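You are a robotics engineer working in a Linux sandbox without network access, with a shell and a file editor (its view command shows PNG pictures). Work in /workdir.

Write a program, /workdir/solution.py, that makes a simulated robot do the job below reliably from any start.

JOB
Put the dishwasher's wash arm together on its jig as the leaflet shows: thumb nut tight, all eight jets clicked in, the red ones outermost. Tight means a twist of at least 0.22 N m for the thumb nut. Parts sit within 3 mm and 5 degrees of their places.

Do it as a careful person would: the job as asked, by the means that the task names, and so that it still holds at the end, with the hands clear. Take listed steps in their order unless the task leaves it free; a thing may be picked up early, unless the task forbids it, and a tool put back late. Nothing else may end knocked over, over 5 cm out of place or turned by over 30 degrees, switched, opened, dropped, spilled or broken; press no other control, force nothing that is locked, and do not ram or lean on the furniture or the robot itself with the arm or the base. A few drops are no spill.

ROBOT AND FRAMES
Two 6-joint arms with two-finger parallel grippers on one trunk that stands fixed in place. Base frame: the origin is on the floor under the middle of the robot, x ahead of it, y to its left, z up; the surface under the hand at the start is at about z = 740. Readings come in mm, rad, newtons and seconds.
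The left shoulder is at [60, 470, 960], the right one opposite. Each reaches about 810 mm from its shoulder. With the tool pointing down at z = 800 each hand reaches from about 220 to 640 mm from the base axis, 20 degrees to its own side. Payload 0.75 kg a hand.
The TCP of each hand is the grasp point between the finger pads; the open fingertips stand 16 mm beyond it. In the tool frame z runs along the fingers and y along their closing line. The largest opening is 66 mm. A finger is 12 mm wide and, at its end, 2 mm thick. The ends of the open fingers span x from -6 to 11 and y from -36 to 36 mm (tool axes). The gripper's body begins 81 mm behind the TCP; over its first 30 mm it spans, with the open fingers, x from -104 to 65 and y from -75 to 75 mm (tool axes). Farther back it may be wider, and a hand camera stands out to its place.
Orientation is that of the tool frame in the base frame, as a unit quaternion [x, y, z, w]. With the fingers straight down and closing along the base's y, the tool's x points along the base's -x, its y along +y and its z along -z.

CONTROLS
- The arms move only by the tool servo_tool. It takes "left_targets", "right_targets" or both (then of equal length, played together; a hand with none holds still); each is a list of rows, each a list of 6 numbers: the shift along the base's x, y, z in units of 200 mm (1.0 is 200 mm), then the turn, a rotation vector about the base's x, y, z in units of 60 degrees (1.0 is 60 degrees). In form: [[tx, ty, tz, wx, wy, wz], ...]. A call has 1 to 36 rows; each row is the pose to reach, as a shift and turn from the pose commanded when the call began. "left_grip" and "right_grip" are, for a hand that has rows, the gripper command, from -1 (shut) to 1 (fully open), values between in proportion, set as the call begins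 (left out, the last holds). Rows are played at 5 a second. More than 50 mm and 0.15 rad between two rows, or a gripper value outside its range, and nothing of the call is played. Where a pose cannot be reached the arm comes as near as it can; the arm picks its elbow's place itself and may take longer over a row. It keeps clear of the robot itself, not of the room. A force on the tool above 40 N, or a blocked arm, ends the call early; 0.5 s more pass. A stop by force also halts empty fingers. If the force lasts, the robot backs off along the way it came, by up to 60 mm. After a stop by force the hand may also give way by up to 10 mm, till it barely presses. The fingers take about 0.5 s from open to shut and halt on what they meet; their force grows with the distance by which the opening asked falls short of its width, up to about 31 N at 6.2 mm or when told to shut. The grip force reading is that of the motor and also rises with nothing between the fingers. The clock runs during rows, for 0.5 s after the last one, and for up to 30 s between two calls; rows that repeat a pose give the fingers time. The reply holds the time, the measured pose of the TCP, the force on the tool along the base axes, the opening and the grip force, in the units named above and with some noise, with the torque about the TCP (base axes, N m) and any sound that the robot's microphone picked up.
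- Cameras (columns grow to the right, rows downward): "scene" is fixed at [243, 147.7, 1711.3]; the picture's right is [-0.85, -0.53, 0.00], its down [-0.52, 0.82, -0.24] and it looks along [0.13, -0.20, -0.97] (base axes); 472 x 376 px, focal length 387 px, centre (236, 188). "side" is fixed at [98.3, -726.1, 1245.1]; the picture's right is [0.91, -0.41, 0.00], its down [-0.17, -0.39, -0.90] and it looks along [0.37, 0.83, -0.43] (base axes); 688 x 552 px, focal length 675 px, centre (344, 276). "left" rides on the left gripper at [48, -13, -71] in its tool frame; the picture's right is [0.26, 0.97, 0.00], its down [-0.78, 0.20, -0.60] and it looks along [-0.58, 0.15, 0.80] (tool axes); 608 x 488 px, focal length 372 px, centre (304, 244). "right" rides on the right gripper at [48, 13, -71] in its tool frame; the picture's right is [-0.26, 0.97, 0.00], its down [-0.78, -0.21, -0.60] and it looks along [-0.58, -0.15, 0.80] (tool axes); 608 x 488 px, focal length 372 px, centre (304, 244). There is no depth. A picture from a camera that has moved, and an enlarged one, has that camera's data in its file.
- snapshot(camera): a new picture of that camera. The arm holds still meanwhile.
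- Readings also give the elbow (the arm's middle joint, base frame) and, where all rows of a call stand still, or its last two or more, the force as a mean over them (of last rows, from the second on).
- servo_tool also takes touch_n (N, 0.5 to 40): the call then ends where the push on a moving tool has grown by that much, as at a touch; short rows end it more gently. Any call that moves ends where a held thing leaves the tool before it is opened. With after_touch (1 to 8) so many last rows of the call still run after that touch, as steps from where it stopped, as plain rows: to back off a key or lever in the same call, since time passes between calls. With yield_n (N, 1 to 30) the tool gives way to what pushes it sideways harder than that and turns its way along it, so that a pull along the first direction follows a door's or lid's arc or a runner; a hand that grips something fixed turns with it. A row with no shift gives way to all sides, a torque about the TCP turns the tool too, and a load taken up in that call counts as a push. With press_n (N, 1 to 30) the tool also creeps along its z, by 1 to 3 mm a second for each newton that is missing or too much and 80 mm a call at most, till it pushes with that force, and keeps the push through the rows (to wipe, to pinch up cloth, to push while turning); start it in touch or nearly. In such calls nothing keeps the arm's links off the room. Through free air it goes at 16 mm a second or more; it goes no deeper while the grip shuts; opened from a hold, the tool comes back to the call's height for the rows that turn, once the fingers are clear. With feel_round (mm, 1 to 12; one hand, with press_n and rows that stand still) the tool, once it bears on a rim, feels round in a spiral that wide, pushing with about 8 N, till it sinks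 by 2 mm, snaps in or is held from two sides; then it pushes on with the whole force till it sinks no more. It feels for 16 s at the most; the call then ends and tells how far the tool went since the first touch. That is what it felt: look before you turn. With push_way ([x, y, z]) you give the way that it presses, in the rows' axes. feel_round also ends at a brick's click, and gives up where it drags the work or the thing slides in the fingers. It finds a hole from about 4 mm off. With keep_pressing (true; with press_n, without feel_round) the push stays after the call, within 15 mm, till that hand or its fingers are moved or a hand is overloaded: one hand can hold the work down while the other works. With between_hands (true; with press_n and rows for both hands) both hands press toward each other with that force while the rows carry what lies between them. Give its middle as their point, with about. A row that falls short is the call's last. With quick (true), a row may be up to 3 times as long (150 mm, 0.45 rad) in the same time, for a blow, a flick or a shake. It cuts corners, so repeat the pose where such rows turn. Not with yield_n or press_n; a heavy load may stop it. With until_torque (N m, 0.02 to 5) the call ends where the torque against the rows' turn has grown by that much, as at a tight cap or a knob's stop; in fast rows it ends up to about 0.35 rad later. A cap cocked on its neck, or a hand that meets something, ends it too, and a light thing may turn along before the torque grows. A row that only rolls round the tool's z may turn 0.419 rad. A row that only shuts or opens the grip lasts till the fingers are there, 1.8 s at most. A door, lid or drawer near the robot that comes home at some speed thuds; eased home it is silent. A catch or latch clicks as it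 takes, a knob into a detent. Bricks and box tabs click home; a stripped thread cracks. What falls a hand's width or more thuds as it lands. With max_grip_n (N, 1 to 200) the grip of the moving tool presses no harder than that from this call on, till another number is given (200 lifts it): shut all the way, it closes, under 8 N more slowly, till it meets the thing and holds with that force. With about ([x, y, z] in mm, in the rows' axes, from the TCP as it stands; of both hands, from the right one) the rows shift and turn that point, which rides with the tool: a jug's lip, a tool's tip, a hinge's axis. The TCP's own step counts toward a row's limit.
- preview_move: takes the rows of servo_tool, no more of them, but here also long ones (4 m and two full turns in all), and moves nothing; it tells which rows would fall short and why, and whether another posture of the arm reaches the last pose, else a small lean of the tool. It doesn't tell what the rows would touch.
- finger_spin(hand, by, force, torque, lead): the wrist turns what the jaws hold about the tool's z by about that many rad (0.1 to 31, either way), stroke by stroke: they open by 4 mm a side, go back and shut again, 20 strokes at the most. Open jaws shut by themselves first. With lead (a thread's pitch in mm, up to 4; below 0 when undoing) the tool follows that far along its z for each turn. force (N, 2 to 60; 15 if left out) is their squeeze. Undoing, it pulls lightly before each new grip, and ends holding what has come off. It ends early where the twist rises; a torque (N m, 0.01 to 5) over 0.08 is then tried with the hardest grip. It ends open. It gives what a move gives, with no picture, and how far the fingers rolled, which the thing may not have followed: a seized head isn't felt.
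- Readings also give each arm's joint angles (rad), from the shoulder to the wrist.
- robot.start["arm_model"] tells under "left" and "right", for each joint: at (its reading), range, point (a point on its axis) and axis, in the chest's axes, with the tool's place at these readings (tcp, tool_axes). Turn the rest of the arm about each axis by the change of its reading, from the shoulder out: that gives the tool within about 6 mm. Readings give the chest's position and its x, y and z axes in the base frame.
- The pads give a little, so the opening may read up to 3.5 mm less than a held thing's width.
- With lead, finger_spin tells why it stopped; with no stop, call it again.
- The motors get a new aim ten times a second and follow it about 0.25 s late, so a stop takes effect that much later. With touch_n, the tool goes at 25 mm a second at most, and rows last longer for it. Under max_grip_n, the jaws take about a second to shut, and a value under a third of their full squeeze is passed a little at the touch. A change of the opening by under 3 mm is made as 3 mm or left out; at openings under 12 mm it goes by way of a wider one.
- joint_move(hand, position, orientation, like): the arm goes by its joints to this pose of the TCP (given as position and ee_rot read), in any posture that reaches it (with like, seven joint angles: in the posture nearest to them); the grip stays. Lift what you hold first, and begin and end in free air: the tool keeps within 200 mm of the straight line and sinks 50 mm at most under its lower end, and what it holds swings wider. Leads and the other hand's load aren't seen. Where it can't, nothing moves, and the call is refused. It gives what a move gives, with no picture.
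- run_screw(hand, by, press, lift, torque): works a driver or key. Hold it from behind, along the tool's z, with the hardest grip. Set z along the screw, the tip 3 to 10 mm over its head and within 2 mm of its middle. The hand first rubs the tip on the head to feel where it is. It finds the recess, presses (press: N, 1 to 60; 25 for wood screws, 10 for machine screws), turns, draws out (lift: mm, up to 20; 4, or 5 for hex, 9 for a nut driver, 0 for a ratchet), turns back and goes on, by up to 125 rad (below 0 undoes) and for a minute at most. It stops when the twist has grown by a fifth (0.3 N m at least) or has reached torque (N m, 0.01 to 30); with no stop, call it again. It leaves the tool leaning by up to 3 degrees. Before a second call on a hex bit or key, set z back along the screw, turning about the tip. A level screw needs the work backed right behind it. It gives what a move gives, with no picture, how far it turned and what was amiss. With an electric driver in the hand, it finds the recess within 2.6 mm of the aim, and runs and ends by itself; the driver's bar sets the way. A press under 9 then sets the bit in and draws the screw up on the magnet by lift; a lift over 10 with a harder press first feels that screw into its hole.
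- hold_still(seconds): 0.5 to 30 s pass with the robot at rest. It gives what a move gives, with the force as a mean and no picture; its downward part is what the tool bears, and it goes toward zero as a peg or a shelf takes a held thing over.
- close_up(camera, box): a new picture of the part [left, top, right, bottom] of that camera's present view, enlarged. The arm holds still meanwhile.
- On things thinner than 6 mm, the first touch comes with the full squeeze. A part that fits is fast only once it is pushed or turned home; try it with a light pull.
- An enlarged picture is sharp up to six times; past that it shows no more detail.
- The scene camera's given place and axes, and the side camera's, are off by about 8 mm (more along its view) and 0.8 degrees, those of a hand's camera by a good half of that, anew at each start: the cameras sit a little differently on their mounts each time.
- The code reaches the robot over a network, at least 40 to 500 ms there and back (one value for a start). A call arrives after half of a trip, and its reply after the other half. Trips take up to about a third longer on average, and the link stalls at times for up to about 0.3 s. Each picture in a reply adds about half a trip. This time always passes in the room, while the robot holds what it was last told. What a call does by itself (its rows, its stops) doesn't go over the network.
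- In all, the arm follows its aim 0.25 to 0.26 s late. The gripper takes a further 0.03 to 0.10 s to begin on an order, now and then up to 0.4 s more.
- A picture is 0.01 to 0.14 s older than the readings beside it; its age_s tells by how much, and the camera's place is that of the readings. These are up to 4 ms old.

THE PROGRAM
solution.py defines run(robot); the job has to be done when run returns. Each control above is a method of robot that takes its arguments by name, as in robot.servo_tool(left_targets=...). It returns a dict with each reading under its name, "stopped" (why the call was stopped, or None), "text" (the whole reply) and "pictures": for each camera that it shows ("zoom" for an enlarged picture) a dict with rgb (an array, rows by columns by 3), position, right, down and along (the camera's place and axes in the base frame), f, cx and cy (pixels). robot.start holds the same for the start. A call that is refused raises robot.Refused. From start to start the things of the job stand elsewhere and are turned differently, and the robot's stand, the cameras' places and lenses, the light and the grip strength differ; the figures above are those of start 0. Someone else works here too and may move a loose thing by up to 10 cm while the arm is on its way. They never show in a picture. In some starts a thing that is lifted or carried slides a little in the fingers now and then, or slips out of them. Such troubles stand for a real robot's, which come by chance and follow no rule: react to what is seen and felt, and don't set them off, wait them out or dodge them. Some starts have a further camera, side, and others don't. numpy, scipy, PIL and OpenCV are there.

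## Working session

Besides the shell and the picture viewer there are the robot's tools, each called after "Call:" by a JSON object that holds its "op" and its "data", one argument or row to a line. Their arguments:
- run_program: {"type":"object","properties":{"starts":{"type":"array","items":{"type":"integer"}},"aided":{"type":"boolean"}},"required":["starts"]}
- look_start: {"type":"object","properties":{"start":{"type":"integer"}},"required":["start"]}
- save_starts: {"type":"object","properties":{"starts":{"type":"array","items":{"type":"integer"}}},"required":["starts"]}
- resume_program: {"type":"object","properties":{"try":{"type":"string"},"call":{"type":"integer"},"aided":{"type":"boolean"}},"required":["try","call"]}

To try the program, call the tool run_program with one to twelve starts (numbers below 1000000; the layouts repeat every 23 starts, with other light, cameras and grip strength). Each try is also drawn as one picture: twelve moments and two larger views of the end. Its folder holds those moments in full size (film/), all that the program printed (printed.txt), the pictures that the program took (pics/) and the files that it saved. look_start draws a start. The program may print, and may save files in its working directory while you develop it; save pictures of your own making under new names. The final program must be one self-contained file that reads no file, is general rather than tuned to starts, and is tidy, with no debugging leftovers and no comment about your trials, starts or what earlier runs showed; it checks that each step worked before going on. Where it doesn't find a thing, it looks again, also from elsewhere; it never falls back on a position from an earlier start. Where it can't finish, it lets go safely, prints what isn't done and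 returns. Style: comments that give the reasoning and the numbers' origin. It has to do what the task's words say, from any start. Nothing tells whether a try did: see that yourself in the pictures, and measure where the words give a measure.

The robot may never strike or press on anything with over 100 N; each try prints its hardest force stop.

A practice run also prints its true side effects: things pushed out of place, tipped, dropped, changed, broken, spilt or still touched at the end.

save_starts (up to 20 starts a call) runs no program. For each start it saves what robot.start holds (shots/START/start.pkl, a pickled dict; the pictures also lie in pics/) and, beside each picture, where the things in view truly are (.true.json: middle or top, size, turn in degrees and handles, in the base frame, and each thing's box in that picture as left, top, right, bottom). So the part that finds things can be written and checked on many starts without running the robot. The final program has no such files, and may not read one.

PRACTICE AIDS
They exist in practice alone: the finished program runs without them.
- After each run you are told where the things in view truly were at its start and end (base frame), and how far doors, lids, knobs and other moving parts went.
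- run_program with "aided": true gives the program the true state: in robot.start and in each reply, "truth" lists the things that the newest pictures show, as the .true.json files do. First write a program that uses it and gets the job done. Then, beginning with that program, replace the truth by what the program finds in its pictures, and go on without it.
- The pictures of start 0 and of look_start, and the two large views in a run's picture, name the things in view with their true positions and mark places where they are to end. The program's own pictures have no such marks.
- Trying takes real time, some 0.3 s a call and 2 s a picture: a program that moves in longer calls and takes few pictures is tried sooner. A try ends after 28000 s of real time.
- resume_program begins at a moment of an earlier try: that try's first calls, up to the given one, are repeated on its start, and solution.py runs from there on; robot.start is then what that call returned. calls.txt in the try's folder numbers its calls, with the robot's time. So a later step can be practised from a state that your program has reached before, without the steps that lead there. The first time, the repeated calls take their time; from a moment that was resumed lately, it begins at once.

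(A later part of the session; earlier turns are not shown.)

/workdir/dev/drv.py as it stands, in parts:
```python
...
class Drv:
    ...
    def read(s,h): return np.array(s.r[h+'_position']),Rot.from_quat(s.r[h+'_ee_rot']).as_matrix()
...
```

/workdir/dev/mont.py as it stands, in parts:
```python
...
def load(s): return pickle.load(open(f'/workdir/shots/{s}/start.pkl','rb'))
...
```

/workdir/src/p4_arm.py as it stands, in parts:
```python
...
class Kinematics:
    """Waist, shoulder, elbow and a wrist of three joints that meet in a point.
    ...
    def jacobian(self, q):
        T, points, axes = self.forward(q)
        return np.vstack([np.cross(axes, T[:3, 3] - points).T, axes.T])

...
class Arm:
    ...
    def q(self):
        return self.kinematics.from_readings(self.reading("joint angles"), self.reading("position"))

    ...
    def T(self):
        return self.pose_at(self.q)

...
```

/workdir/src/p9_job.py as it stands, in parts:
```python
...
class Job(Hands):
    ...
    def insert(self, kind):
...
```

```bash
cd /workdir && cat src/p7_plan.py src/p8_moves.py
```

```text
# ---------------------------------------------------------------- choosing how to hold and where to go

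class Hold:
    """A way to hold a thing: the tool's z and y and the point between the fingers, in the thing's frame.

    The fingers' inner faces converge, so they grip with their ends; these reach depth past the point."""

    def __init__(self, point, depth, z, y, width, cost, final=True):
        R = axes_along(z, y)
        self.in_hand = inverse(pose(point - R @ [FINGER_X, 0, 16 - depth], R))
        self.width, self.cost = width, cost
        self.final = final                 # the thing can be fitted in this hold

    def become(self, in_hand):
        """This hold, as it has turned out."""
        hold = copy.copy(self)
        hold.in_hand = in_hand
        return hold


def holds(kind):
    def slanted(lean):
        return np.array([np.sin(lean * DEG), 0, -np.cos(lean * DEG)])

    if kind in JETS:
        # A lying jet taken at 45 degrees from its tip's side stands upright once the hand leans 45 degrees
        # the other way. The other holds only serve to lay it out for that: round the head, or end to end.
        return ([Hold(2 * UP, 2.5, slanted(45), -Y_AXIS, 2 * JET_RADIUS, 0.0)]
                + [Hold(0 * UP, 3, slanted(lean), s * Y_AXIS, 2 * JET_RADIUS, abs(lean - 90) / 90, False)
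                   for lean in range(45, 136, 15) for s in (-1, 1)]
                + [Hold(-2.5 * UP, 3, X_AXIS, s * UP, JET_TIP - JET_END, 1.0, False) for s in (-1, 1)])
    height, width = {"bush": (19, 18), "thrust ring": (7.5, 32), "thumb nut": (13.5, 34), "wash arm": (25, 31.6)}[kind]
    turns = [turn(a * DEG * UP) for a in (range(0, 180, 15) if kind == "wash arm" else [0])]
    return [Hold(height * UP, 3 - lean / 30, R @ slanted(lean), s * R @ Y_AXIS, width, (lean / 35) ** 2)
            for lean in range(0, 56, 5) for s in (-1, 1) for R in turns]


def alike(kind):
    """The turns about its own z that leave a thing as it is."""
    return np.array([pose(R=turn(a * DEG * UP)) for a in range(0, 360, 180 if kind == "wash arm" else 15)])


class Stand:
    """Where a thing is taken or set down: its pose T, the tool's pose and the opening to come or go with."""

    def __init__(self, cost=np.inf, T=None, tool=None, gap=None):
        self.cost, self.T, self.tool, self.gap = cost, T, tool, gap


def back_off(tool):
    """The pose from which the hand's camera has a close view of what the fingers are about to meet."""
    return shifted(tool, 22 * UP - 20 * tool[:3, 2])


def best_stand(bench, arm, hold, thing, T, limit, near=None):
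    """The best way for this arm to have the thing at pose T in this hold, if it costs under limit.

    near is a tool pose from which it shouldn't turn far."""
    poses = T @ alike(thing.kind)
    tools = poses @ inverse(hold.in_hand)

    def strain(q):
        # Near a joint's end there is no room for corrections; a rolled forearm yields to the side.
        slack = arm.kinematics.slack(q)
        return np.where(slack > 0.03, 0.3 / (np.abs(slack) + 0.05) + 0.1 * q[..., 3] ** 2, np.inf)

    # All turns are rated at once with one calibration offset; those worth a closer look get their own.
    q = arm.kinematics.joints(tools)
    rough = tools.copy()
    rough[:, :3, 3] -= arm.calibration.error(q[arm.kinematics.slack(q).argmax()])[:3]
    extra = 6 * tools[:, 2, 1] ** 2             # a level closing line grips most evenly
    if near is not None:
        extra = extra + 3 * (3 - np.einsum("nij,ij->n", tools[:, :3, :3], near[:3, :3]))
    for failed in bench.failures:              # what went wrong once is better tried another way
        extra = extra + 1.5 * (np.linalg.norm(tools[:, :3] - failed[:3], axis=1) < [0.35, 0.35, 0.35, 12]).all(1)
    costs = strain(arm.kinematics.joints(rough)) + extra
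    best, reach = Stand(limit), T[0, 3] + 25
    for i in np.argsort(costs):
        if costs[i] >= best.cost:
            break
        q = arm.joints_for(tools[i])
        costs[i] = strain(q) + extra[i]
        if costs[i] >= best.cost or not arm.kinematics.off_deck(q):
            continue
        for side in (7, 4.5, 2.5):
            room = bench.clearance(tools[i], hold.width + 2 * side, [thing], reach=reach, standin=thing.moved(poses[i]))
            cost = costs[i] + 3 / max(room, 1e-3) ** 1.5
            if cost < best.cost and min(bench.clearance(way, hold.width + 2 * side, [thing], reach=reach) - 2
                                        for way in (shifted(tools[i], 12 * UP), back_off(tools[i]))) > min(room, 0) - 1:
                best = Stand(cost, poses[i], tools[i], hold.width + 2 * side)
            if room > side - 1.5 or room < -6:
                break
    return best if best.T is not None else Stand()


class Plan:
    def __init__(self, arm, thing, hold, pick, place):
        self.arm, self.thing, self.hold, self.pick, self.place = arm, thing, hold, pick, place
        self.cost = hold.cost + pick.cost + place.cost


def best_plan(bench, arms, things, places, final, limit):
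    """The cheapest way to bring one of the things (all of a kind) to one of the poses, or None."""
    best = None
    for hold in sorted(holds(things[0].kind), key=lambda h: h.cost):
        for arm in arms if hold.final or not final else ():
            room = (best.cost if best else limit) - hold.cost
            pick, thing = min(((best_stand(bench, arm, hold, t, t.T, room), t) for t in things), key=lambda p: p[0].cost)
            place = Stand(room - pick.cost)
            for T in places if pick.T is not None else ():
                place = min(place, best_stand(bench, arm, hold, thing, T, place.cost), key=lambda s: s.cost)
            if place.T is not None:
                best = Plan(arm, thing, hold, pick, place)
    return best


def free_spots(bench, thing, also=()):
    """Points on the mat with room round them, the roomiest and nearest to both shoulders first."""
    mat = bench.one("mat")
    points = apply(mat.T, [[x, y, 0] for x in range(-220, 221, 20) for y in range(-150, 151, 20)])
    room = np.min([t.distance(points + z * UP) for t in [*bench.things, *also] for z in (3, 45)
                   if t is not thing and t is not mat], axis=0)
    worth = np.minimum(room, 60) - 0.08 * np.hypot(points[:, 0] - 330, points[:, 1])
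    spots = []
    for i in np.argsort(-worth):
        if room[i] > 28 and all(np.linalg.norm(points[i] - s) > 45 for s in spots):
            spots.append(points[i])
    return spots[:8]


def resting_poses(arms, thing, spot):
    """Ways for the thing to rest at this spot; a jet points about at one of the shoulders."""
    if thing.kind not in JETS:
        return [pose(spot)]
    return [lying(thing.kind, spot + JET_RADIUS * UP, np.arctan2(*(arm.kinematics.shoulder - spot)[1::-1]) + aside).T
            for arm in arms for aside in (-0.6, 0, 0.6)]


def staging_places(bench, arms, thing, goals, later):
    """Poses on the mat from which the thing can be taken well for a goal, once the bench is as in later."""
    options, now = [], thing.T
    for spot in free_spots(bench, thing, later.things):
        for thing.T in resting_poses(arms, thing, spot):
            onward = best_plan(later, arms, [thing], goals, True, GOOD)
            if onward:
                options.append((onward.cost, thing.T))
        thing.T = now
        if len(options) > 10:
            break
    return [T for _, T in sorted(options, key=lambda o: o[0])[:8]]


GOOD, BEARABLE = 4.5, 14.0             # costs of plans: one to take as it is, the worst to take at all


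# ---------------------------------------------------------------- taking, carrying and setting down

class Hands:
    """The two arms at the bench. One works at a time; the other rests folded in front of the trunk."""

    def __init__(self, robot):
        self.bench = Bench(robot)
        self.arms = [Arm(robot, hand) for hand in ("left", "right")]

    def way(self, arm, T=None, q=None):
        """Joint angles up from here, across with room to spare and down to pose T (or on to the angles q)."""
        held = apply(arm.in_hand, arm.held.shape.skin(8)) if arm.held else None
        here = arm.T
        for height in (60, 100, 130, 170, 220):
            up, over = (shifted(P, max(TABLE + height - P[2, 3], 0) * UP) for P in (here, here if T is None else T))
            path = arm.line(here, up, 25) if up[2, 3] > here[2, 3] else [arm.q]
            across = arm.sweep(path[-1], arm.nearest_joints(over) if q is None else q)
            spare = 12 + 2 * np.sqrt(np.trace(arm.calibration.doubt(across[-1])[:3, :3]))
            if not self.bench.things or all(
                    self.bench.clearance(arm.pose_at(c), arm.gap, [arm.held], held, max(up[0, 3], over[0, 3]) + 40)
                    > min(spare, 0.2 * height) and arm.kinematics.off_deck(c) for c in across):
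                break
        return path + across + (arm.line(over, T, 20) if T is not None and over[2, 3] > T[2, 3] else [])

    def park(self, arm):
        if not arm.parked:
            bearing = -1.5 if arm.hand == "left" else 1.5
            arm.follow(self.way(arm, q=np.array([bearing, -0.1, 1.6, 0, 1.64, 0])))
            arm.parked = True

    def travel(self, arm, T):
        for other in self.arms:
            if other is not arm:
                self.park(other)
        arm.parked = False
        if np.sqrt(np.trace(arm.calibration.doubt(arm.joints_for(T))[:3, :3])) > 3 and T[2, 3] < TABLE + 120:
            arm.follow(self.way(arm, shifted(T, (TABLE + 120 - T[2, 3]) * UP)))
            self.bench.look(arm)
        arm.follow(self.way(arm, T))

    def survey(self):
        for arm in self.arms:
            self.park(arm)
        self.bench.survey()

    def calibrate(self, arm):
        """Looks at the jig from three sides, from high enough for an arm that is still 30 mm off."""
        jig = self.bench.one("jig")
        bearing = np.arctan2(*(jig.p - arm.kinematics.shoulder)[1::-1])
        for lean, aside, roll in ((20, 0, 0), (35, 30, 60), (35, -30, -60)):
            z = np.sin(lean * DEG) * heading(bearing + aside * DEG) - np.cos(lean * DEG) * UP
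            R = axes_along(z, heading(bearing + (aside + 90) * DEG)) @ turn(roll * DEG * UP)
            self.travel(arm, pose(jig.p + 160 * UP - 40 * heading(bearing) - 0 * z, R))
            if not arm.mount_known:
                arm.find_mount()
            self.bench.look(arm)

    def locate(self, arm, thing):
        """Looks closely at a thing that is about to be taken."""
        view, support = self.bench.look(arm, thing)
        share, count = support[thing]
        if thing.kind in JETS:
            # From afar a jet may have been taken the wrong way round, and it may have rolled since.
            others, masks = [t for t in self.bench.things if t is not thing], arm.masks()
            guesses = [thing.moved(thing.T), thing.moved(thing.T @ pose(-3 * UP, turn(np.pi * Y_AXIS)))]
            best = best_jet(view, guesses, colour_mask(view, thing.kind), others, masks)
            log('locate', thing.kind, share, count, best is guesses[0], colour_share(view, thing, colour_mask(view, thing.kind), masks)[0])
            if best is not guesses[0] or share < 0.65:
                near = np.column_stack([thing.p[:2] - 30, thing.p[:2] + 30])
                best = next(iter(find_jets(view, thing.kind, near, others, masks)), best)
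                if not best:
                    raise Trouble(f"a {thing.kind} isn't where it was")
                thing.T = best.T
        elif share < 0.55 or count < 15:
            raise Trouble(f"the {thing.kind} isn't where it was")

    def see_held(self, arm, view=None):
        """Finds how the thing sits in the fingers, which may have let it slide or swing, or lost it."""
        thing, view = arm.held, view or arm.view()
        if not arm.holds():
            raise Trouble(f"the {thing.kind} isn't in the fingers")
        view.T, fingers = arm.mount, [Thing("fingers", pose(), finger_shape(arm.gap + 1))]
        pivot, results = np.array([FINGER_X, 0, 14]), []
        for swing in (0, 12, -12, 25, -25):
            guess = thing.moved(turned_about(arm.in_hand, pivot, swing * DEG * Y_AXIS))
            turns = np.diag([0.03, 0.1, 0.03])
            basis = np.block([[np.diag([2, 0.4, 2]), np.cross(turns, guess.p - pivot).T], [np.zeros((3, 3)), turns]])
            results.append((fit({view: [guess]}, {guess: basis}, WIDE, masks=fingers)[0][guess][0], guess.T))
            if results[-1][0] > 0.75:
                break
        share, T = max(results, key=lambda r: r[0])
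        log('held', thing.kind, [round(r[0], 2) for r in results], step_between(arm.in_hand, T) * [1, 1, 1, 57, 57, 57], view=view, things=[thing.moved(T)], masks=fingers)
        if share < 0.45:
            raise Trouble(f"the {thing.kind} isn't seen in the fingers")
        arm.in_hand = T

    def pick(self, plan):
        arm, thing, hold, stand = plan.arm, plan.thing, plan.hold, plan.pick
        arm.grip(stand.gap, wait=1)
        self.travel(arm, back_off(stand.tool))
        for _ in range(3):
            before = thing.T
            self.locate(arm, thing)
            stand = best_stand(self.bench, arm, hold, thing, thing.T, BEARABLE, near=stand.tool)
            if stand.T is None:
                raise Rethink(f"the {thing.kind} can't be taken as it lies")
            if np.linalg.norm(thing.p - before[:3, 3]) < 4:
                break
            arm.move(back_off(stand.tool))
        if abs(arm.gap - stand.gap) > 2:
            arm.grip(stand.gap)
        arm.move(shifted(stand.tool, 14 * UP))
        arm.reach(stand.tool)
        arm.grip(0)
        log('gripped', arm.gap, arm.reading('grasp_force'))
        arm.held, arm.hold = thing, hold
        # Closing centres the thing between the fingers.
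        arm.in_hand = inverse(arm.T) @ stand.T
        arm.in_hand[1, 3] = hold.in_hand[1, 3]
        arm.move(shifted(stand.tool, 30 * UP), 8)
        self.see_held(arm)

    def let_go(self, arm, gap):
        """Opens, notes where the thing is and lifts the fingers off it."""
        arm.held.T, arm.held, here = arm.T @ arm.in_hand, None, arm.T
        arm.grip(gap)
        arm.move(shifted(here, 30 * UP), 8)

    def stand_for_held(self, arm, places, near=None):
        """The best of the places for the held thing as it now sits in the fingers."""
        best = Stand(BEARABLE)
        for T in places:
            best = min(best, best_stand(self.bench, arm, arm.hold.become(arm.in_hand), arm.held, T, best.cost, near),
                       key=lambda stand: stand.cost)
        if best.T is None:
            raise Trouble(f"the {arm.held.kind} has shifted too far in the fingers")
        return best

    def set_down(self, arm, places, near=None):
        """Lays the held thing down at one of the places."""
        thing, stand = arm.held, self.stand_for_held(arm, places, near)
        self.travel(arm, shifted(stand.tool, 16 * UP))
        self.see_held(arm, self.bench.look(arm)[0])
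        stand = self.stand_for_held(arm, [stand.T], stand.tool)
        arm.reach(stand.tool, 1.2)
        self.let_go(arm, stand.gap)
        thing.T = pose(np.r_[thing.p[:2], stand.T[2, 3]], stand.T[:3, :3])

    def put_aside(self, arm):
        """Gets the hand free without letting anything fall."""
        if arm.holds():
            thing = arm.held
            spots = [] if thing.kind == "wash arm" else free_spots(self.bench, thing)
            try:
                self.set_down(arm, [T for spot in spots for T in resting_poses(self.arms, thing, spot)] + [thing.T])
            except Trouble:
                if arm.holds():
                    # It sits askew in the fingers: bring it as near to the mat as the hand can go.
                    tool = pose(np.r_[(spots + [thing.p])[0][:2] - (arm.T @ arm.in_hand - arm.T)[:2, 3], TABLE], arm.T[:3, :3])
                    while self.bench.clearance(tool, arm.gap, [thing], apply(arm.in_hand, thing.shape.corners)) < 3:
                        tool = shifted(tool, UP)
                    self.travel(arm, tool)
        arm.grip(arm.gap + 12)
        arm.held = None
```

```bash
cd /workdir && cat src/p9_job.py dev/devhook.py dev/e8.py dev/e11.py dev/build.py dev/L dev/mm.py
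```

```text
# ---------------------------------------------------------------- the assembly

# For each part on the spindle: its height on the jig, and the height at which it first meets a close fit
# (the spindle's top; for the wash arm, the top of the bush).
STACK = {"bush": (HUB_TOP, SPINDLE_TOP), "wash arm": (HUB_TOP + FLANGE, HUB_TOP + 34),
         "thrust ring": (HUB_TOP + FLANGE + ARM_HEIGHT, SPINDLE_TOP),
         "thumb nut": (HUB_TOP + FLANGE + ARM_HEIGHT + RING_HEIGHT, SPINDLE_TOP)}
HOLES = {"blue jet": BLUE_HOLES, "red jet": RED_HOLES}
PITCH, THREAD = 1.5, 9.3               # the nut sinks 1.5 mm a turn, 9.3 mm from where it first rests
TWIST = 0.35                           # N m as read: the 0.22 asked for, 0.05 of joint friction, and a margin


class Job(Hands):
    tight = False

    def goals(self, kind):
        """The places that are still to be filled with this kind."""
        if kind in STACK:
            return [self.bench.one("jig").T @ pose(STACK[kind][0] * UP)]
        bar = self.bench.one("wash arm")
        level = bar.T if bar.fitted else self.goals("wash arm")[0]
        places = [level @ pose([x, 0, BAR - JET_SHOULDER]) for x in HOLES[kind]]
        return [T for T in places if all(np.linalg.norm(t.p - T[:3, 3]) > 15 for t in self.bench.all(*JETS, fitted=True))]

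    def restage(self, things, later):
        """A plan to lay one of the things out where it can be taken well for its place, or None."""
        places = staging_places(self.bench, self.arms, things[0], self.goals(things[0].kind), later)
        return best_plan(self.bench, self.arms, things, places, False, BEARABLE)

    def fetch(self, kind):
        """Takes a loose thing of this kind in a hold that suits its place; returns the plan."""
        bench, goals = self.bench, self.goals(kind)
        things = bench.all(kind, fitted=False)
        if not things:
            raise Trouble(f"no loose {kind} is in sight")
        plan = best_plan(bench, self.arms, things, goals, True, BEARABLE)
        if kind != "wash arm" and (not plan or plan.cost > GOOD):
            detour = self.restage(things, bench)
            if detour and (not plan or detour.cost < plan.cost):
                log('detour', desc(detour))
                self.pick(detour)
                self.set_down(detour.arm, [detour.place.T], detour.place.tool)
                plan = best_plan(bench, self.arms, things, goals, True, BEARABLE)
        if not plan:
            raise Trouble(f"no {kind} can be taken as it lies")
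        log('plan', desc(plan))
        self.pick(plan)
        return plan

    def clear_jig(self):
        """Lays aside the parts that the wash arm would cover."""
        bench = self.bench
        later = copy.copy(bench)
        bar = Thing("wash arm", self.goals("wash arm")[0])
        later.things = [t for t in bench.things if t.kind != "wash arm"] + [bar]
        for thing in bench.all(*JETS, *ROUND, fitted=False):
            if bar.distance(np.r_[thing.p[:2], bar.p[2] + 5]) < 40:
                plan = self.restage([thing], later)
                places = [plan.place.T] if plan else []
                afterwards = best_plan(later, self.arms, [thing], places, False, GOOD)
                log('clear', desc(plan), desc(afterwards))
                if plan and not afterwards:
                    self.pick(plan)
                    self.set_down(plan.arm, places, plan.place.tool)

    # --- putting a thing into its fit

    def tool_for(self, arm, goal):
        """The tool pose that puts the held thing at goal; a round thing keeps its present turn."""
        now = arm.T @ arm.in_hand
        if arm.held.kind != "wash arm":
            goal = pose(goal[:3, 3], axes_along(goal[:3, 2], now[:3, 1]))
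        return goal @ inverse(arm.in_hand)

    def line_up(self, arm, goal, height):
        """Looks at the held thing and its goal in one picture, and brings it over the goal, never upward."""
        for _ in range(3):
            self.see_held(arm, self.bench.look(arm)[0])
            tool = self.tool_for(arm, goal)
            miss = step_between(arm.T, shifted(tool, height * UP))
            log('line up', miss * [1, 1, 1, 57, 57, 57])
            if np.hypot(*miss[:2]) < 4 and np.linalg.norm(miss[3:]) < 0.04:
                break
            arm.move(shifted(tool, max(height, height - miss[2] - 6) * UP), 6)
        return tool

    def lower(self, arm, goal, entry):
        """Lowers the held thing into its fit, which begins entry mm over the goal, till it bears on something.

        Returns how high over the goal that is."""
        tool, on_rim = self.line_up(arm, goal, entry + 8), 0
        for _ in range(80):
            height, push = arm.T[2, 3] - tool[2, 3], arm.reading("wrist_force")[2]
            aside = np.linalg.norm((arm.T - tool)[:2, 3])
            if height < entry - 2.2:
                if push > 5:
                    return height
                arm.step(np.r_[0, 0, -np.clip(height / 2, 2, 12), 0, 0, 0])
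            elif push > 4.5 and height < entry + 3:
                # It stands on the rim: slide to the middle, and then round it in growing circles.
                on_rim += 1
                if on_rim > 20:
                    break
                arm.steer(shifted(tool, 0.15 * max(on_rim - 3, 0) * heading(on_rim) + (height + (push - 6) / 2) * UP), 1)
            else:
                careful = 0.7 if aside > 0.8 + (height - entry) / 3 > 1.0 else 2 if height < entry + 7 else 4
                arm.steer(shifted(tool, -10 * UP), careful)
            log('lower', on_rim, state(arm, goal))
        raise Trouble(f"the {arm.held.kind} doesn't find its way in")

    def stack(self, kind):
        level, rim = STACK[kind]
        plan = self.fetch(kind)
        arm, goal, thing = plan.arm, plan.place.T, plan.thing
        self.travel(arm, shifted(goal, (SPINDLE_TOP - level + 20) * UP) @ inverse(arm.in_hand))
        checkpoint(kind + ' over', self, plan)
        if rim < SPINDLE_TOP:
            arm.move(shifted(self.line_up(arm, goal, SPINDLE_TOP - level + 8), (rim - level + 14) * UP), 6)
        left = self.lower(arm, goal, rim - level)
        log('left', left)
        self.let_go(arm, plan.place.gap)
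        thing.T, thing.fitted = shifted(goal, THREAD * UP * (kind == "thumb nut")), True
        self.bench.look(arm)
        checkpoint(kind + ' done', self)

    # --- the thumb nut

    def nut_stroke(self, nut):
        """The arm, its first tool pose and the angle of the best stroke about the spindle.

        A hand that has to lean to reach the nut swings round it, and can do so only on the near side."""
        best, angles = (0, None, None, 0), np.arange(0, 720, 10) * DEG
        for hold in holds(nut.kind):
            tools = np.array([pose(nut.p, turn(-a * UP)) for a in angles]) @ inverse(hold.in_hand)
            for arm in self.arms:
                q = arm.kinematics.joints(tools)
                offset = pose(arm.calibration.error(q[arm.kinematics.slack(q).argmax()])[:3])
                if arm.kinematics.slack(arm.kinematics.joints(inverse(offset) @ tools)).max() < 0.03:
                    continue
                q, run = np.tile([arm.joints_for(T) for T in tools[:36]], (2, 1)), 0
                for i, free in enumerate(arm.kinematics.slack(q) > 0.08):
                    run = (run + 1 if run and np.abs(q[i] - q[i - 1]).max() < 0.45 else 1) * free
                    run = min(run, 30)
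                    if run - 6 * hold.cost > best[0]:
                        best = (run - 6 * hold.cost, arm, tools[i - run + 1], (run - 1.5) * 10 * DEG)
        if best[3] < 0.5:
            raise Trouble("the thumb nut is out of reach for turning")
        return best[1:]

    def twist_home(self, arm, axis):
        """Twists the gripped nut on in small steps; tells whether it bore TWIST, or what the fingers can give."""
        arm.grip(0, wait=2)
        rate = np.linalg.solve(arm.kinematics.jacobian(arm.q), np.r_[np.cross(-UP, arm.T[:3, 3] - axis), -UP])
        twists = []
        for _ in range(16):
            # The wrist gives about 12 N m for each rad, so a step adds 0.18 N m at most.
            arm.send([arm.q + arm.lead + 0.015 * rate] * 3)
            twists.append(-np.dot(arm.reading("moment"), arm.T[:3, 2]) / -arm.T[2, 2])
            log('ramp', twists[-1], state(arm))
            if twists[-1] > TWIST or len(twists) > 5 and min(twists[-4:]) > TWIST - 0.06:
                return True
        return False

    def tighten(self, kind):
        nut = self.bench.one(kind)
        seat = self.goals(nut.kind)[0][:3, 3]
        arm, first, angle = self.nut_stroke(nut)
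        log('stroke', arm.hand, angle, angle_between(first[:3, 2], -UP) / DEG)
        arm.grip(48, wait=1)
        self.travel(arm, shifted(first, 16 * UP))
        self.bench.look(arm)
        for _ in range(int(16 * np.pi / angle) + 8):
            arm.reach(first, 1.8)
            # 24 N slip at about 0.35 N m, which spares the thread when the nut lands at speed.
            arm.grip(0, 24, wait=2)
            log('gripped', arm.gap, arm.reading('grasp_force'), state(arm))
            path = [arm.nearest_joints(turned_about(first, seat, -a * UP)) for a in np.arange(0, angle, 0.13)]
            stop = arm.send(arm.filled([q - path[0] + arm.q + arm.lead for q in path[1:]]),
                            press_n=2.5, push_way=[0, 0, -1], until_torque=0.15)
            turned = (0.3 - turn_of(arm.T[:3, :3] @ first[:3, :3].T)[2]) % (2 * np.pi) - 0.3
            sunk = min(PITCH * turned / (2 * np.pi), nut.p[2] - seat[2]) * UP
            nut.T, first = shifted(nut.T, -sunk), shifted(first, -sunk)
            log('turned', turned, nut.p - seat, step_between(turned_about(first, seat, -turned * UP), arm.T)[:3], state(arm))
            tight = stop and "torque" in stop and self.twist_home(arm, seat)
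            arm.grip(48, wait=2)
            if tight:
                nut.T, self.tight = shifted(nut.T, seat - nut.p), True
                arm.move(shifted(arm.T, 25 * UP), 8)
                return
            back = np.linspace(turned, 0, int(turned / 0.13) + 2)[1:]
            arm.follow([arm.nearest_joints(shifted(turned_about(first, seat, -a * UP), 4 * UP)) for a in back])
        raise Trouble("the thumb nut doesn't get tight")

    # --- the jets

    def insert(self, kind):
        plan = self.fetch(kind)
        arm, jet = plan.arm, plan.thing
        stand = self.stand_for_held(arm, self.goals(kind), plan.place.tool)
        goal = stand.T
        self.travel(arm, shifted(goal, 28 * UP) @ inverse(arm.in_hand))
        checkpoint(kind + ' over', self, plan)
        left = self.lower(arm, goal, JET_SHOULDER - JET_END)
        log('left', left)
        for _ in range(14):
            arm.step(np.r_[0, 0, -2.5, 0, 0, 0])
            log('push', state(arm, goal))
            if "click" in arm.reply["text"] or arm.reading("wrist_force")[2] > 28:
                break
        self.see_held(arm, self.bench.look(arm)[0])
        log('pushed', state(arm, goal))
        here = arm.T
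        arm.send([arm.q + 0.2 * arm.lead])
        self.let_go(arm, stand.gap)
        jet.T, jet.fitted = goal, True
        log('seat', self.bench.look(arm, jet)[1][jet], jet.p - goal[:3, 3])
        jet.T = goal
        checkpoint(kind + ' done', self)

    # --- the whole job

    def open_steps(self):
        """What is still to do, in the leaflet's order."""
        steps = [(f"put the {kind} on", self.stack, kind) for kind in STACK if not self.bench.all(kind, fitted=True)]
        steps += [] if self.tight else [("tighten the thumb nut", self.tighten, "thumb nut")]
        return steps + [(f"click in a {kind}", self.insert, kind) for kind, count in JETS.items()
                        for _ in range(count - len(self.bench.all(kind, fitted=True)))]

    def recover(self):
        for arm in self.arms:
            if not arm.parked:
                self.bench.failures.append(arm.T)
                self.put_aside(arm)
        self.survey()

    def work(self, most=99):
        failures, astray = 0, False
        while self.open_steps() and failures < 6 and most:
            name, step, kind = self.open_steps()[0]
            try:
                if astray:
                    self.recover()
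                step(kind)
                failures, astray = 0, False
                most -= 1
            except Trouble as trouble:
                log('TROUBLE', name, trouble)
                failures += 1
                astray = not isinstance(trouble, Rethink) or failures > 2
import pickle, time, os, traceback
np.set_printoptions(precision=2,suppress=True,linewidth=200)
def dump(name,obj): pickle.dump(obj,open(name+'.pkl','wb'))
def vdict(v): return dict(rgb=v.rgb,f=v.f,cx=v.centre[0]+.5,cy=v.centre[1]+.5,position=v.given[:3,3],right=v.given[:3,0],down=v.given[:3,1],along=v.given[:3,2],T=v.T)
_n=[0]; _t0=time.time()
def log(*a,view=None,things=(),masks=()):
    tag=''
    if view is not None:
        _n[0]+=1; tag='#%03d'%_n[0]; os.makedirs('o',exist_ok=True)
        im=(255*(view.rgb[:,:,::-1]/255.)**.7).astype(np.uint8).copy()
        for ts,ms,col in((things,masks,(255,0,255)),(masks[:1],(),(0,255,255))):
            for t in ts:
                E=visible_edges(view,t,things,ms,spacing=6)
                for u,v in view.project(apply(t.T,E[:,:3])): cv2.circle(im,(int(u*16),int(v*16)),10,col,-1,cv2.LINE_AA,4)
        cv2.putText(im,tag+' '+str(a[0]),(4,16),0,.6,(0,255,0),1); cv2.imwrite('o/%03d.jpg'%_n[0],im,[1,92])
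    with open('log.txt','a') as f: print('%4.0f'%(time.time()-_t0),tag,*[('%.2f'%x if isinstance(x,float) else [round(float(y),2) for y in x] if isinstance(x,list) and x and isinstance(x[0],float) else x) for x in a],file=f)
def desc(p):
    if not p: return 'NONE'
    f=lambda s:'%.1f l%d g%d'%(s.cost,angle_between(s.tool[:3,2],-UP)/DEG,s.gap-p.hold.width)
    return '%s %s %s[%.1f: %s > %s]'%(p.thing.kind,p.thing.p.round(),p.arm.hand[0],p.cost,f(p.pick),f(p.place))
class Proxy:
    """counts calls, records them for analysis"""
    def __init__(s,r,start=None,n=0): s.r=r; s.start=start or r.start; s.Refused=r.Refused; s.n=n; s.clock=0
    def __getattr__(s,k):
        if k.startswith('__') or k=='r': raise AttributeError(k)
        f=getattr(s.r,k)
        def g(**kw):
            s.n+=1; _P[0]=s; rep=f(**kw); s.clock=rep.get('clock',s.clock)
            t=[l for l in rep['text'].splitlines() if not l.startswith(('clock','left_','right_','chest')) and 'joints allow' not in l]
            if t and k not in('snapshot','close_up'): log('   TEXT',k,' | '.join(t)[:300])
            return rep
        return g
    def __getstate__(s): return dict(start={k:v for k,v in s.start.items()},n=s.n,clock=s.clock)
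    def __setstate__(s,d): s.__dict__.update(d)
_P=[None]
def _plain(o,memo):
    if id(o) in memo: return memo[id(o)]
    if isinstance(o,Shape): return ('@shape',[k for k,v in SHAPES.items() if v is o][0])
    if type(o).__name__ in('Proxy','Thing','Bench','Arm','Hands','Job','Kinematics','Calibration','Plan','Hold','Stand'):
        d={}; memo[id(o)]=r=['@obj',type(o).__name__,d]
        d.update({k:_plain(v,memo) for k,v in o.__dict__.items() if k not in('r','Refused')}); return r
    if isinstance(o,list): return [_plain(v,memo) for v in o]
    if isinstance(o,dict): return {k:_plain(v,memo) for k,v in o.items() if k!='pictures' or 'arm_model' in o}
    return o
def _back(o,memo,robot):
    if isinstance(o,tuple) and o and isinstance(o[0],str) and o[0]=='@shape': return SHAPES[o[1]]
    if isinstance(o,list) and o and isinstance(o[0],str) and o[0]=='@obj':
        if id(o) not in memo:
            x=memo[id(o)]=object.__new__(globals()[o[1]]); x.__dict__.update({k:_back(v,memo,robot) for k,v in o[2].items()})
            if o[1]=='Proxy': x.r=robot; x.Refused=robot.Refused; _P[0]=x
        return memo[id(o)]
    if isinstance(o,list): return [_back(v,memo,robot) for v in o]
    if isinstance(o,dict): return {k:_back(v,memo,robot) for k,v in o.items()}
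    return o
def checkpoint(name,*objs):
    n=_P[0].n; dump('cp%d'%n,_plain(list(objs),{})); log('CHECKPOINT',name,'call',n,'clock',_P[0].clock)
def restore(robot,path): return _back(pickle.load(open(path,'rb')),{},robot)
def state(arm,goal=None):
    T=arm.T@arm.in_hand if arm.held else arm.T
    with open('forces.txt','a') as f: print(arm.hand[0],*np.r_[arm.q,arm.lead,arm.reading('wrist_force'),arm.reading('moment')].round(5),file=f)
    s='' if goal is None else 'off %s tilt %.1f'%(T[:3,3]-goal[:3,3],angle_between(T[:3,2],goal[:3,2])/DEG)
    return '%s F %s M %s lead %s'%(s,np.array(arm.reading('wrist_force')),np.array(arm.reading('moment')),(arm.lead*1000).round())
def run(robot):
    H=Job(Proxy(robot)); B=H.bench; H.survey(); log('survey',len(B.things))
    for a in H.arms: H.calibrate(a)
    checkpoint('calibrated',H)
    try:
        for k in STACK: H.stack(k)
    except Trouble as e: log('TROUBLE',e)
def run(robot):
    H,=restore(robot,'/workdir/runs/015_start0/cp314.pkl'); B=H.bench; B.failures=[]; H.tight=True
    H.work(3)
import glob,sys
s=''.join(open(f).read() for f in sorted(glob.glob('/workdir/src/p[0-9]*.py')))
if len(sys.argv)>1: s+='\n\n'+open('/workdir/dev/devhook.py').read()+'\n\n'+open(sys.argv[1]).read()
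open('/workdir/solution.py','w').write(s.rstrip()+'\n'); compile(s,'s','exec'); print(len(s.splitlines()),'lines')
#!/bin/bash
# show a log tersely: dev/L run [from [to]]
f=$(ls -d /workdir/runs/$1* | tail -1)/log.txt
grep -v 'joints allow' $f | sed 's/  */ /g; s/\[ /[/g; s/ \]/]/g' | sed -n "${2:-1},${3:-\$}p" | cut -c1-200
import sys,cv2,numpy as np
def mont(files,out,n=3,scale=1.0):
    ims=[]
    for f in files:
        im=cv2.imread(f) if isinstance(f,str) else f.copy()
        if scale!=1: im=cv2.resize(im,None,fx=scale,fy=scale,interpolation=cv2.INTER_AREA)
        if isinstance(f,str): cv2.putText(im,f.split('/')[-1][:-4],(4,14),0,0.5,(0,255,255),1)
        ims.append(im)
    h=max(i.shape[0] for i in ims); w=max(i.shape[1] for i in ims)
    o=np.zeros((h*((len(ims)+n-1)//n),w*min(n,len(ims)),3),np.uint8)
    for k,i in enumerate(ims): o[k//n*h:k//n*h+i.shape[0],k%n*w:k%n*w+i.shape[1]]=i
    cv2.imwrite(out,o)
if __name__=='__main__':
    mont(sys.argv[3:],'/workdir/dev/m.png',int(sys.argv[1]),float(sys.argv[2]))
```

View /workdir/start0/pics/000_side.png

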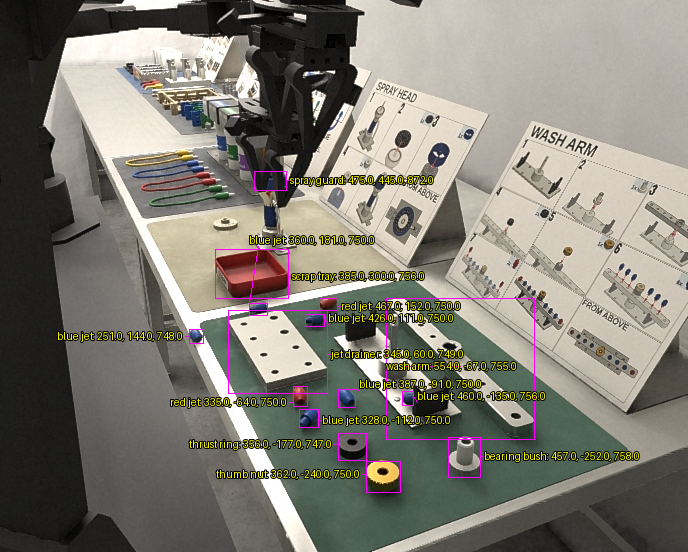

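```bash
cd /workdir && ls runs | tail -12; wc -l runs/*/forces.txt; cat dev/lib.py dev/surv.py dev/t4.py dev/truth.py; cat > dev/k1.py <<'E'
import sys; sys.path.insert(0,'dev')
exec(open('dev/lib.py').read())
import pickle,glob
st=pickle.load(open('shots/0/start.pkl','rb'))
K={h[0]:Kinematics(st,h) for h in('left','right')}
np.set_printoptions(precision=2,suppress=True,linewidth=200)
for h in 'lr':
    rows=[np.array(l.split()[1:],float) for f in glob.glob('runs/01[4-9]*/forces.txt') for l in open(f) if l[0]==h]
    if not rows: continue
    A=np.array(rows); q,lead,F,M=A[:,:6],A[:,6:12],A[:,12:15],A[:,15:18]
    tau=np.array([K[h].jacobian(a).T@np.r_[f/1000,m] for a,f,m in zip(q,F,M)])
    print(h,len(A))
    for j in range(6):
        ok=np.abs(lead).sum(1)>0
        for _ in range(4):
            c=np.polyfit(lead[ok,j],tau[ok,j],1); r=tau[:,j]-np.polyval(c,lead[:,j]); ok&=np.abs(r)<2.5*r[ok].std()
        print(j,c,'res',r[ok].std().round(3),'range',tau[:,j].min().round(2),tau[:,j].max().round(2),ok.sum())
E
python dev/k1.py
```

```text
010_start7
010_start8
010_start9
011_start0
012_start0
013_start0
014_start0
015_start0
016_start0
017_start0
018_start0
019_start0
   97 runs/012_start0/forces.txt
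   64 runs/013_start0/forces.txt
   67 runs/014_start0/forces.txt
   21 runs/015_start0/forces.txt
   81 runs/019_start0/forces.txt
  330 total
import glob, sys, pickle, json, time
sys.path.insert(0,'/workdir/dev')
for _f in sorted(glob.glob('/workdir/src/p[1-9]*.py')): exec(compile(open(_f).read(),_f,'exec'))
from mm import mont
np.set_printoptions(precision=2,suppress=True,linewidth=200)
def overlay(view,things,masks=(),up=1,gamma=.75,col=(255,0,255),im=None):
    if im is None: im=cv2.resize((255*(view.rgb[:,:,::-1]/255.)**gamma).astype(np.uint8),None,fx=up,fy=up,interpolation=cv2.INTER_CUBIC).copy()
    for t in things:
        E=visible_edges(view,t,things,masks,spacing=5/up)
        for u,v in (view.project(apply(t.T,E[:,:3]))+.5)*up-.5: cv2.circle(im,(int(u*16),int(v*16)),12,col,-1,cv2.LINE_AA,4)
    return im
def readpose(r,h): return pose(r[h+'_position'],Rotation.from_quat(r[h+'_ee_rot']).as_matrix())
from lib import *
def load_survey(s):
    f=sorted(glob.glob(f'/workdir/runs/*_start{s}/survey.pkl'))[-1]; d=pickle.load(open(f,'rb')); return View(d['view']),d
from surv import *
class R: pass
def desc(p):
    if not p: return 'NONE'
    f=lambda s:'%.1f l%d g%d'%(s.cost,angle_between(s.tool[:3,2],-UP)/DEG,s.gap-p.hold.width)
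    return '%s[%.1f: %s > %s]'%(p.arm.hand[0],p.cost,f(p.pick),f(p.place))
for s in map(int,sys.argv[1:]):
    K,area=pickle.load(open(f'/workdir/dev/map{s}.pkl','rb')); B=Bench(None); B.area=area; B.things=[Thing(k,T) for k,T in K]
    r=R(); r.start=pickle.load(open(f'/workdir/shots/{s}/start.pkl','rb')); arms=[Arm(r,h) for h in('left','right')]
    jig=B.one('jig'); print('==',s,jig.p[:2].round()); t0=time.time()
    for kind,z in(('bush',30),('wash arm',38),('thrust ring',66),('thumb nut',78)):
        t=B.one(kind); g=jig.T@pose([0,0,z]); p=best_plan(B,arms,[t],[g],True,BEARABLE)
        print('  ',kind[:5],desc(p), desc(staging_plan(B,arms,t,[g])) if not p or p.cost>GOOD else '',end='')
        t.T=g
    print(' t %.1f'%(time.time()-t0)); t0=time.time()
    for kind,hs in(('blue jet',BLUE_HOLES),('red jet',RED_HOLES)):
        gs=[jig.T@pose([x,0,62.5]) for x in hs]
        for t in B.all(kind):
            p=best_plan(B,arms,[t],gs,True,GOOD)
            print('  ','D'+desc(p) if p else 'S'+desc(staging_plan(B,arms,t,gs)),end='')
    print(' t %.1f'%(time.time()-t0))
import json,glob,sys
def truth(s):
    T=[]
    for f in sorted(glob.glob(f'/workdir/shots/{s}/pics/*.true.json')):
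        for t in json.load(open(f))['things']:
            if not any(u['name']==t['name'] and u['centre']==t['centre'] for u in T): T.append(t)
    return T
if __name__=='__main__':
    import pickle
    for s in map(int,sys.argv[1:]):
        d=pickle.load(open(f'/workdir/shots/{s}/start.pkl','rb'))
        print('==',s,d['left_position'],d['right_position'],d['chest position'], 'shoulders',d['arm_model']['left']['point'][1],d['arm_model']['right']['point'][1], 'f', [p['f'] for p in d['pictures'].values()])
        for t in sorted(truth(s),key=lambda t:t['name']):
            if any(k in t['name'] for k in ('jet','wash','bush','thrust','thumb','jig','scrap')): print('  ',t['name'],t['centre'],t['size'],t['yaw'],t['tilt'],t['foot_top_z'],{k:v for k,v in t.items() if k not in('name','centre','size','yaw','tilt','foot_top_z','box')})
r 169
0 [-25.34  -0.19] res 0.405 range -1.72 0.94 157
1 [-70.16  -2.17] res 2.769 range -11.31 4.57 166
2 [-25.19   0.4 ] res 0.815 range -4.96 2.15 145
3 [ 4.18 -0.04] res 0.167 range -0.79 0.61 148
4 [-12.65   0.49] res 1.751 range -2.87 4.81 166
5 [-0.49 -0.01] res 0.042 range -0.49 0.36 143
```

```bash
cd /workdir && dev/L 019 | grep -v 'stops so far' | grep -v 'look .* score 0.[789]' | sed -n 1,48p
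```

```text
 1 plan blue jet [362. 159. 750.] l[3.7: 2.5 l40 g5 > 1.2 l45 g14]
 14 locate blue jet 0.72 129 True 0.84
 14 TROUBLE click in a blue jet the blue jet can't be taken as it lies
 18 detour blue jet [325. -132. 749.] r[1.3: 0.7 l3 g14 > 0.6 l0 g14]
 30 locate blue jet 0.90 99 True 0.95
 35 reach 7 [-0.7 -0.27 -0.05 -0.13 0.23 -0.03]
 36 gripped 15.50 31.00
 38 #004 held blue jet [0.88] [-0.11 0.06 -0.18 0.02 0.31 0.62]
 45 #006 held blue jet [0.86] [-0.05 -0.03 0.19 -0.01 0.36 -0.15]
 50 reach 5 [0.23 0.84 -0.37 -0. -0.07 0.37]
 52 plan blue jet [360. -203. 750.] r[1.9: 0.8 l45 g14 > 1.1 l45 g14]
 60 #007 look right unsure 0.013 score 0.62 [0.58 0.16 0.23 0.01 0.05 0.03]
 60 locate blue jet 0.35 130 False 0.88
 61 locate blue jet 0.79 130 True 0.92
 65 reach 6 [-0.51 -0.82 0.01 -0.17 0.05 0.16]
 67 gripped 15.50 31.00
 70 #009 held blue jet [0.79] [-0.04 -0. -0.18 0.03 0.26 0.]
 78 CHECKPOINT blue jet over call 367 clock 663.00
 79 #011 held blue jet [0.79] [-0.02 -0.04 0.03 0.24 0.12 0.22]
 79 line up [6.03 -3.39 -6.16 0.98 -3.58 -0.03]
 81 #013 held blue jet [0.78] [-0.01 -0. 0. 0.03 -0.04 0.02]
 81 line up [0.16 0.11 0.37 -0.11 -0.04 0.]
 82 lower 0 off [-0.1 -0.65 14.19] tilt 0.1 F [2. 0. 1.6] M [0.02 0.07 0.09] lead [-4. 18. 22. 13. -12. -18.]
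 83 lower 0 off [-0.66 -0.46 12.45] tilt 0.2 F [0.5 -0.1 1.3] M [0.03 0.02 0.07] lead [-4. 19. 20. 13. -13. -22.]
 84 lower 0 off [-0.56 -0.74 8.98] tilt 0.2 F [-0.3 -0.3 1.4] M [0.01 0.07 0.07] lead [-4. 18. 20. 17. -11. -28.]
 85 lower 0 off [0.36 -0.07 8.2] tilt 0.6 F [0.3 0. 1.4] M [-0.01 0.04 0.08] lead [-5. 20. 19. 15. -9. -21.]
 87 lower 0 off [0.1 0.45 7.67] tilt 0.6 F [-0.7 -0.6 4.2] M [-0.01 0.05 0.06] lead [-6. 24. 17. 14. -8. -19.]
 89 lower 0 off [0.19 0.59 7.32] tilt 0.8 F [-3.6 -3.8 9.1] M [-0.01 0.06 0.03] lead [-6. 32. 17. 19. -12. -25.]
 89 left 7.28
 91 push off [0.4 0.81 7.26] tilt 0.9 F [-6.1 -6.2 13.5] M [-0.01 0.09 0.03] lead [-5. 36. 18. 18. -16. -26.]
 93 push off [0.77 1.23 7.38] tilt 1.0 F [-9. -7.6 17.] M [0.04 0.13 0.05] lead [-4. 41. 18. 16. -19. -28.]
 95 push off [1.01 1.53 7.33] tilt 1.2 F [-8.4 -7.9 18.3] M [0.02 0.16 0.09] lead [-4. 46. 17. 15. -22. -28.]
 97 push off [1.24 1.75 7.25] tilt 1.5 F [-11.2 -8.4 20.4] M [0.03 0.14 0.14] lead [-4. 50. 17. 15. -24. -28.]
 99 push off [1.49 2.31 7.] tilt 1.7 F [-11.1 -8.7 21.8] M [0.08 0.26 0.14] lead [-4. 54. 17. 12. -27. -26.]
 101 TEXT servo_tool heard: snap
 101 push off [0.97 1.31 -2.21] tilt 1.1 F [-7.7 -5.4 16.3] M [0.26 0.09 0.05] lead [-3. 40. 17. 9. -22. -25.]
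 103 push off [1.16 1.21 -2.44] tilt 1.2 F [-8.5 -7.8 17.9] M [0.27 0.16 0.07] lead [-3. 45. 18. 13. -25. -28.]
 105 push off [1.3 1.19 -2.51] tilt 1.4 F [-11.6 -9.3 21.9] M [0.23 0.2 0.05] lead [-2. 51. 17. 14. -27. -30.]
 107 push off [1.41 1.19 -2.59] tilt 1.5 F [-13.9 -12. 24.4] M [0.16 0.28 0.09] lead [-2. 56. 16. 17. -30. -32.]
 109 push off [1.49 1.17 -2.57] tilt 1.8 F [-14. -13.3 25.9] M [0.1 0.27 0.13] lead [-1. 62. 15. 18. -31. -30.]
 111 push off [1.66 1.6 -2.65] tilt 2.1 F [-13.2 -13.3 27.1] M [0.18 0.35 0.21] lead [-1. 67. 13. 14. -34. -26.]
 113 push off [1.72 1.71 -2.85] tilt 2.2 F [-16.3 -13.9 28.2] M [0.19 0.38 0.26] lead [-0. 72. 12. 14. -37. -28.]
 115 #014 look right unsure 0.005 score 0.69 [-0.65 -0.24 0.35 -0.02 -0.01 -0.1]
 115 #015 held blue jet [0.77] [0.7 -0.03 -2.15 0.93 -2.68 1.01]
 115 pushed off [0.96 0.41 -0.51] tilt 1.1 F [-16.3 -13.9 28.2] M [0.19 0.38 0.26] lead [-0. 72. 12. 14. -37. -28.]
 130 seat (np.float64(0.7725940184159712), 88) [0.38 0.02 -0.79]
 130 CHECKPOINT blue jet done call 393 clock 689.20
 134 detour blue jet [384. -115. 749.] r[1.5: 0.7 l14 g14 > 0.6 l15 g14]
```

```bash
cd /workdir && cat > dev/k1.py <<'E'
import sys; sys.path.insert(0,'dev')
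exec(open('dev/lib.py').read())
import pickle,glob
st=pickle.load(open('shots/0/start.pkl','rb'))
K={h[0]:Kinematics(st,h) for h in('left','right')}
np.set_printoptions(precision=2,suppress=True,linewidth=200)
dl,dt=[],[]
for f in sorted(glob.glob('runs/01[29]*/forces.txt')):
    L=[l.split() for l in open(f)]
    A=np.array([l[1:] for l in L],float); q,lead,F,M=A[:,:6],A[:,6:12],A[:,12:15],A[:,15:18]
    tau=np.array([K[l[0]].jacobian(a).T@np.r_[f/1000,m] for l,a,f,m in zip(L,q,F,M)])
    for k in (1,2,3):
        ok=(np.abs(q[k:]-q[:-k]).max(1)<0.06)&(np.abs(lead[k:]).sum(1)>0)&(np.abs(lead[:-k]).sum(1)>0)
        dl.append((lead[k:]-lead[:-k])[ok]); dt.append((tau[k:]-tau[:-k])[ok])
    if '019' in f:
        for i in range(0,19): print((lead[i]*1000).round(),tau[i],q[i].round(2) if i==0 else '')
dl,dt=np.vstack(dl),np.vstack(dt)
for j in range(6):
    c=dl[:,j]@dt[:,j]/(dl[:,j]@dl[:,j]); print(j,c.round(1),(dt[:,j]@dt[:,j]/(dl[:,j]@dt[:,j])).round(1),np.corrcoef(dl[:,j],dt[:,j])[0,1].round(2))
E
python dev/k1.py; grep -n "snap" runs/019_start0/calls.txt | head -3; sed -n 1,3p runs/019_start0/calls.txt | cut -c1-300
```

```text
[ -4.  18.  22.  13. -12. -18.] [-0.48 -0.96 -1.02  0.25 -0.16 -0.02] [0.34 0.78 1.56 1.07 0.85 1.14]
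[ -4.  19.  20.  13. -14. -22.] [-0.11 -0.67 -0.48  0.12  0.05 -0.04] 
[ -4.  18.  20.  17. -11. -28.] [ 0.03 -0.55 -0.16  0.06  0.21 -0.  ] 
[ -5.  20.  19.  15.  -9. -21.] [-0.01 -0.67 -0.42  0.1   0.1  -0.03] 
[ -6.  24.  17.  14.  -8. -19.] [ 0.02 -1.83 -0.73  0.25  0.41 -0.01] 
[ -6.  32.  17.  19. -12. -25.] [-0.48 -3.62 -0.63  0.24  1.03  0.02] 
[ -5.  36.  18.  18. -16. -26.] [-0.74 -5.24 -0.61  0.26  1.62  0.04] 
[ -4.  41.  18.  16. -19. -28.] [-0.46 -6.45 -0.37  0.3   2.34  0.06] 
[ -4.  46.  17.  15. -22. -28.] [-0.71 -7.1  -0.83  0.4   2.33  0.05] 
[ -4.  50.  17.  15. -24. -28.] [-0.06 -7.73 -0.4   0.32  2.96  0.  ] 
[ -4.  54.  17.  12. -27. -26.] [-0.2  -8.31 -0.67  0.5   3.12  0.09] 
[ -3.  40.  17.   9. -22. -25.] [ 0.06 -6.42 -0.87  0.61  2.31  0.03] 
[ -3.  45.  18.  13. -25. -28.] [-0.66 -6.88 -0.65  0.49  2.46  0.06] 
[ -2.  51.  17.  14. -27. -30.] [-0.4  -8.22 -0.39  0.5   3.17  0.11] 
[ -2.  56.  16.  17. -30. -32.] [-0.8  -8.85  0.18  0.26  3.6   0.14] 
[ -1.  62.  15.  18. -31. -30.] [-1.26 -9.48  0.    0.2   3.63  0.1 ] 
[ -1.  67.  13.  14. -34. -26.] [ -1.41 -10.12  -0.52   0.38   3.72   0.1 ] 
[ -0.  72.  12.  14. -37. -28.] [ -0.71 -10.14   0.35   0.18   4.35   0.09] 
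[ -0.  72.  12.  14. -37. -28.] [ -0.71 -10.14   0.35   0.18   4.35   0.09] 
0 -16.8 -4282.1 -0.06
1 -119.3 -370.1 -0.41
2 -97.2 -460.8 -0.47
3 -9.6 -245.6 -0.2
4 -55.4 -295.7 -0.39
5 -0.7 -110.2 -0.08
20:20 28.6 s snapshot
22:22 30.7 s snapshot
24:24 32.8 s snapshot
1 4.7 s servo_tool
2 5.8 s servo_tool
3 10.6 s servo_tool
```

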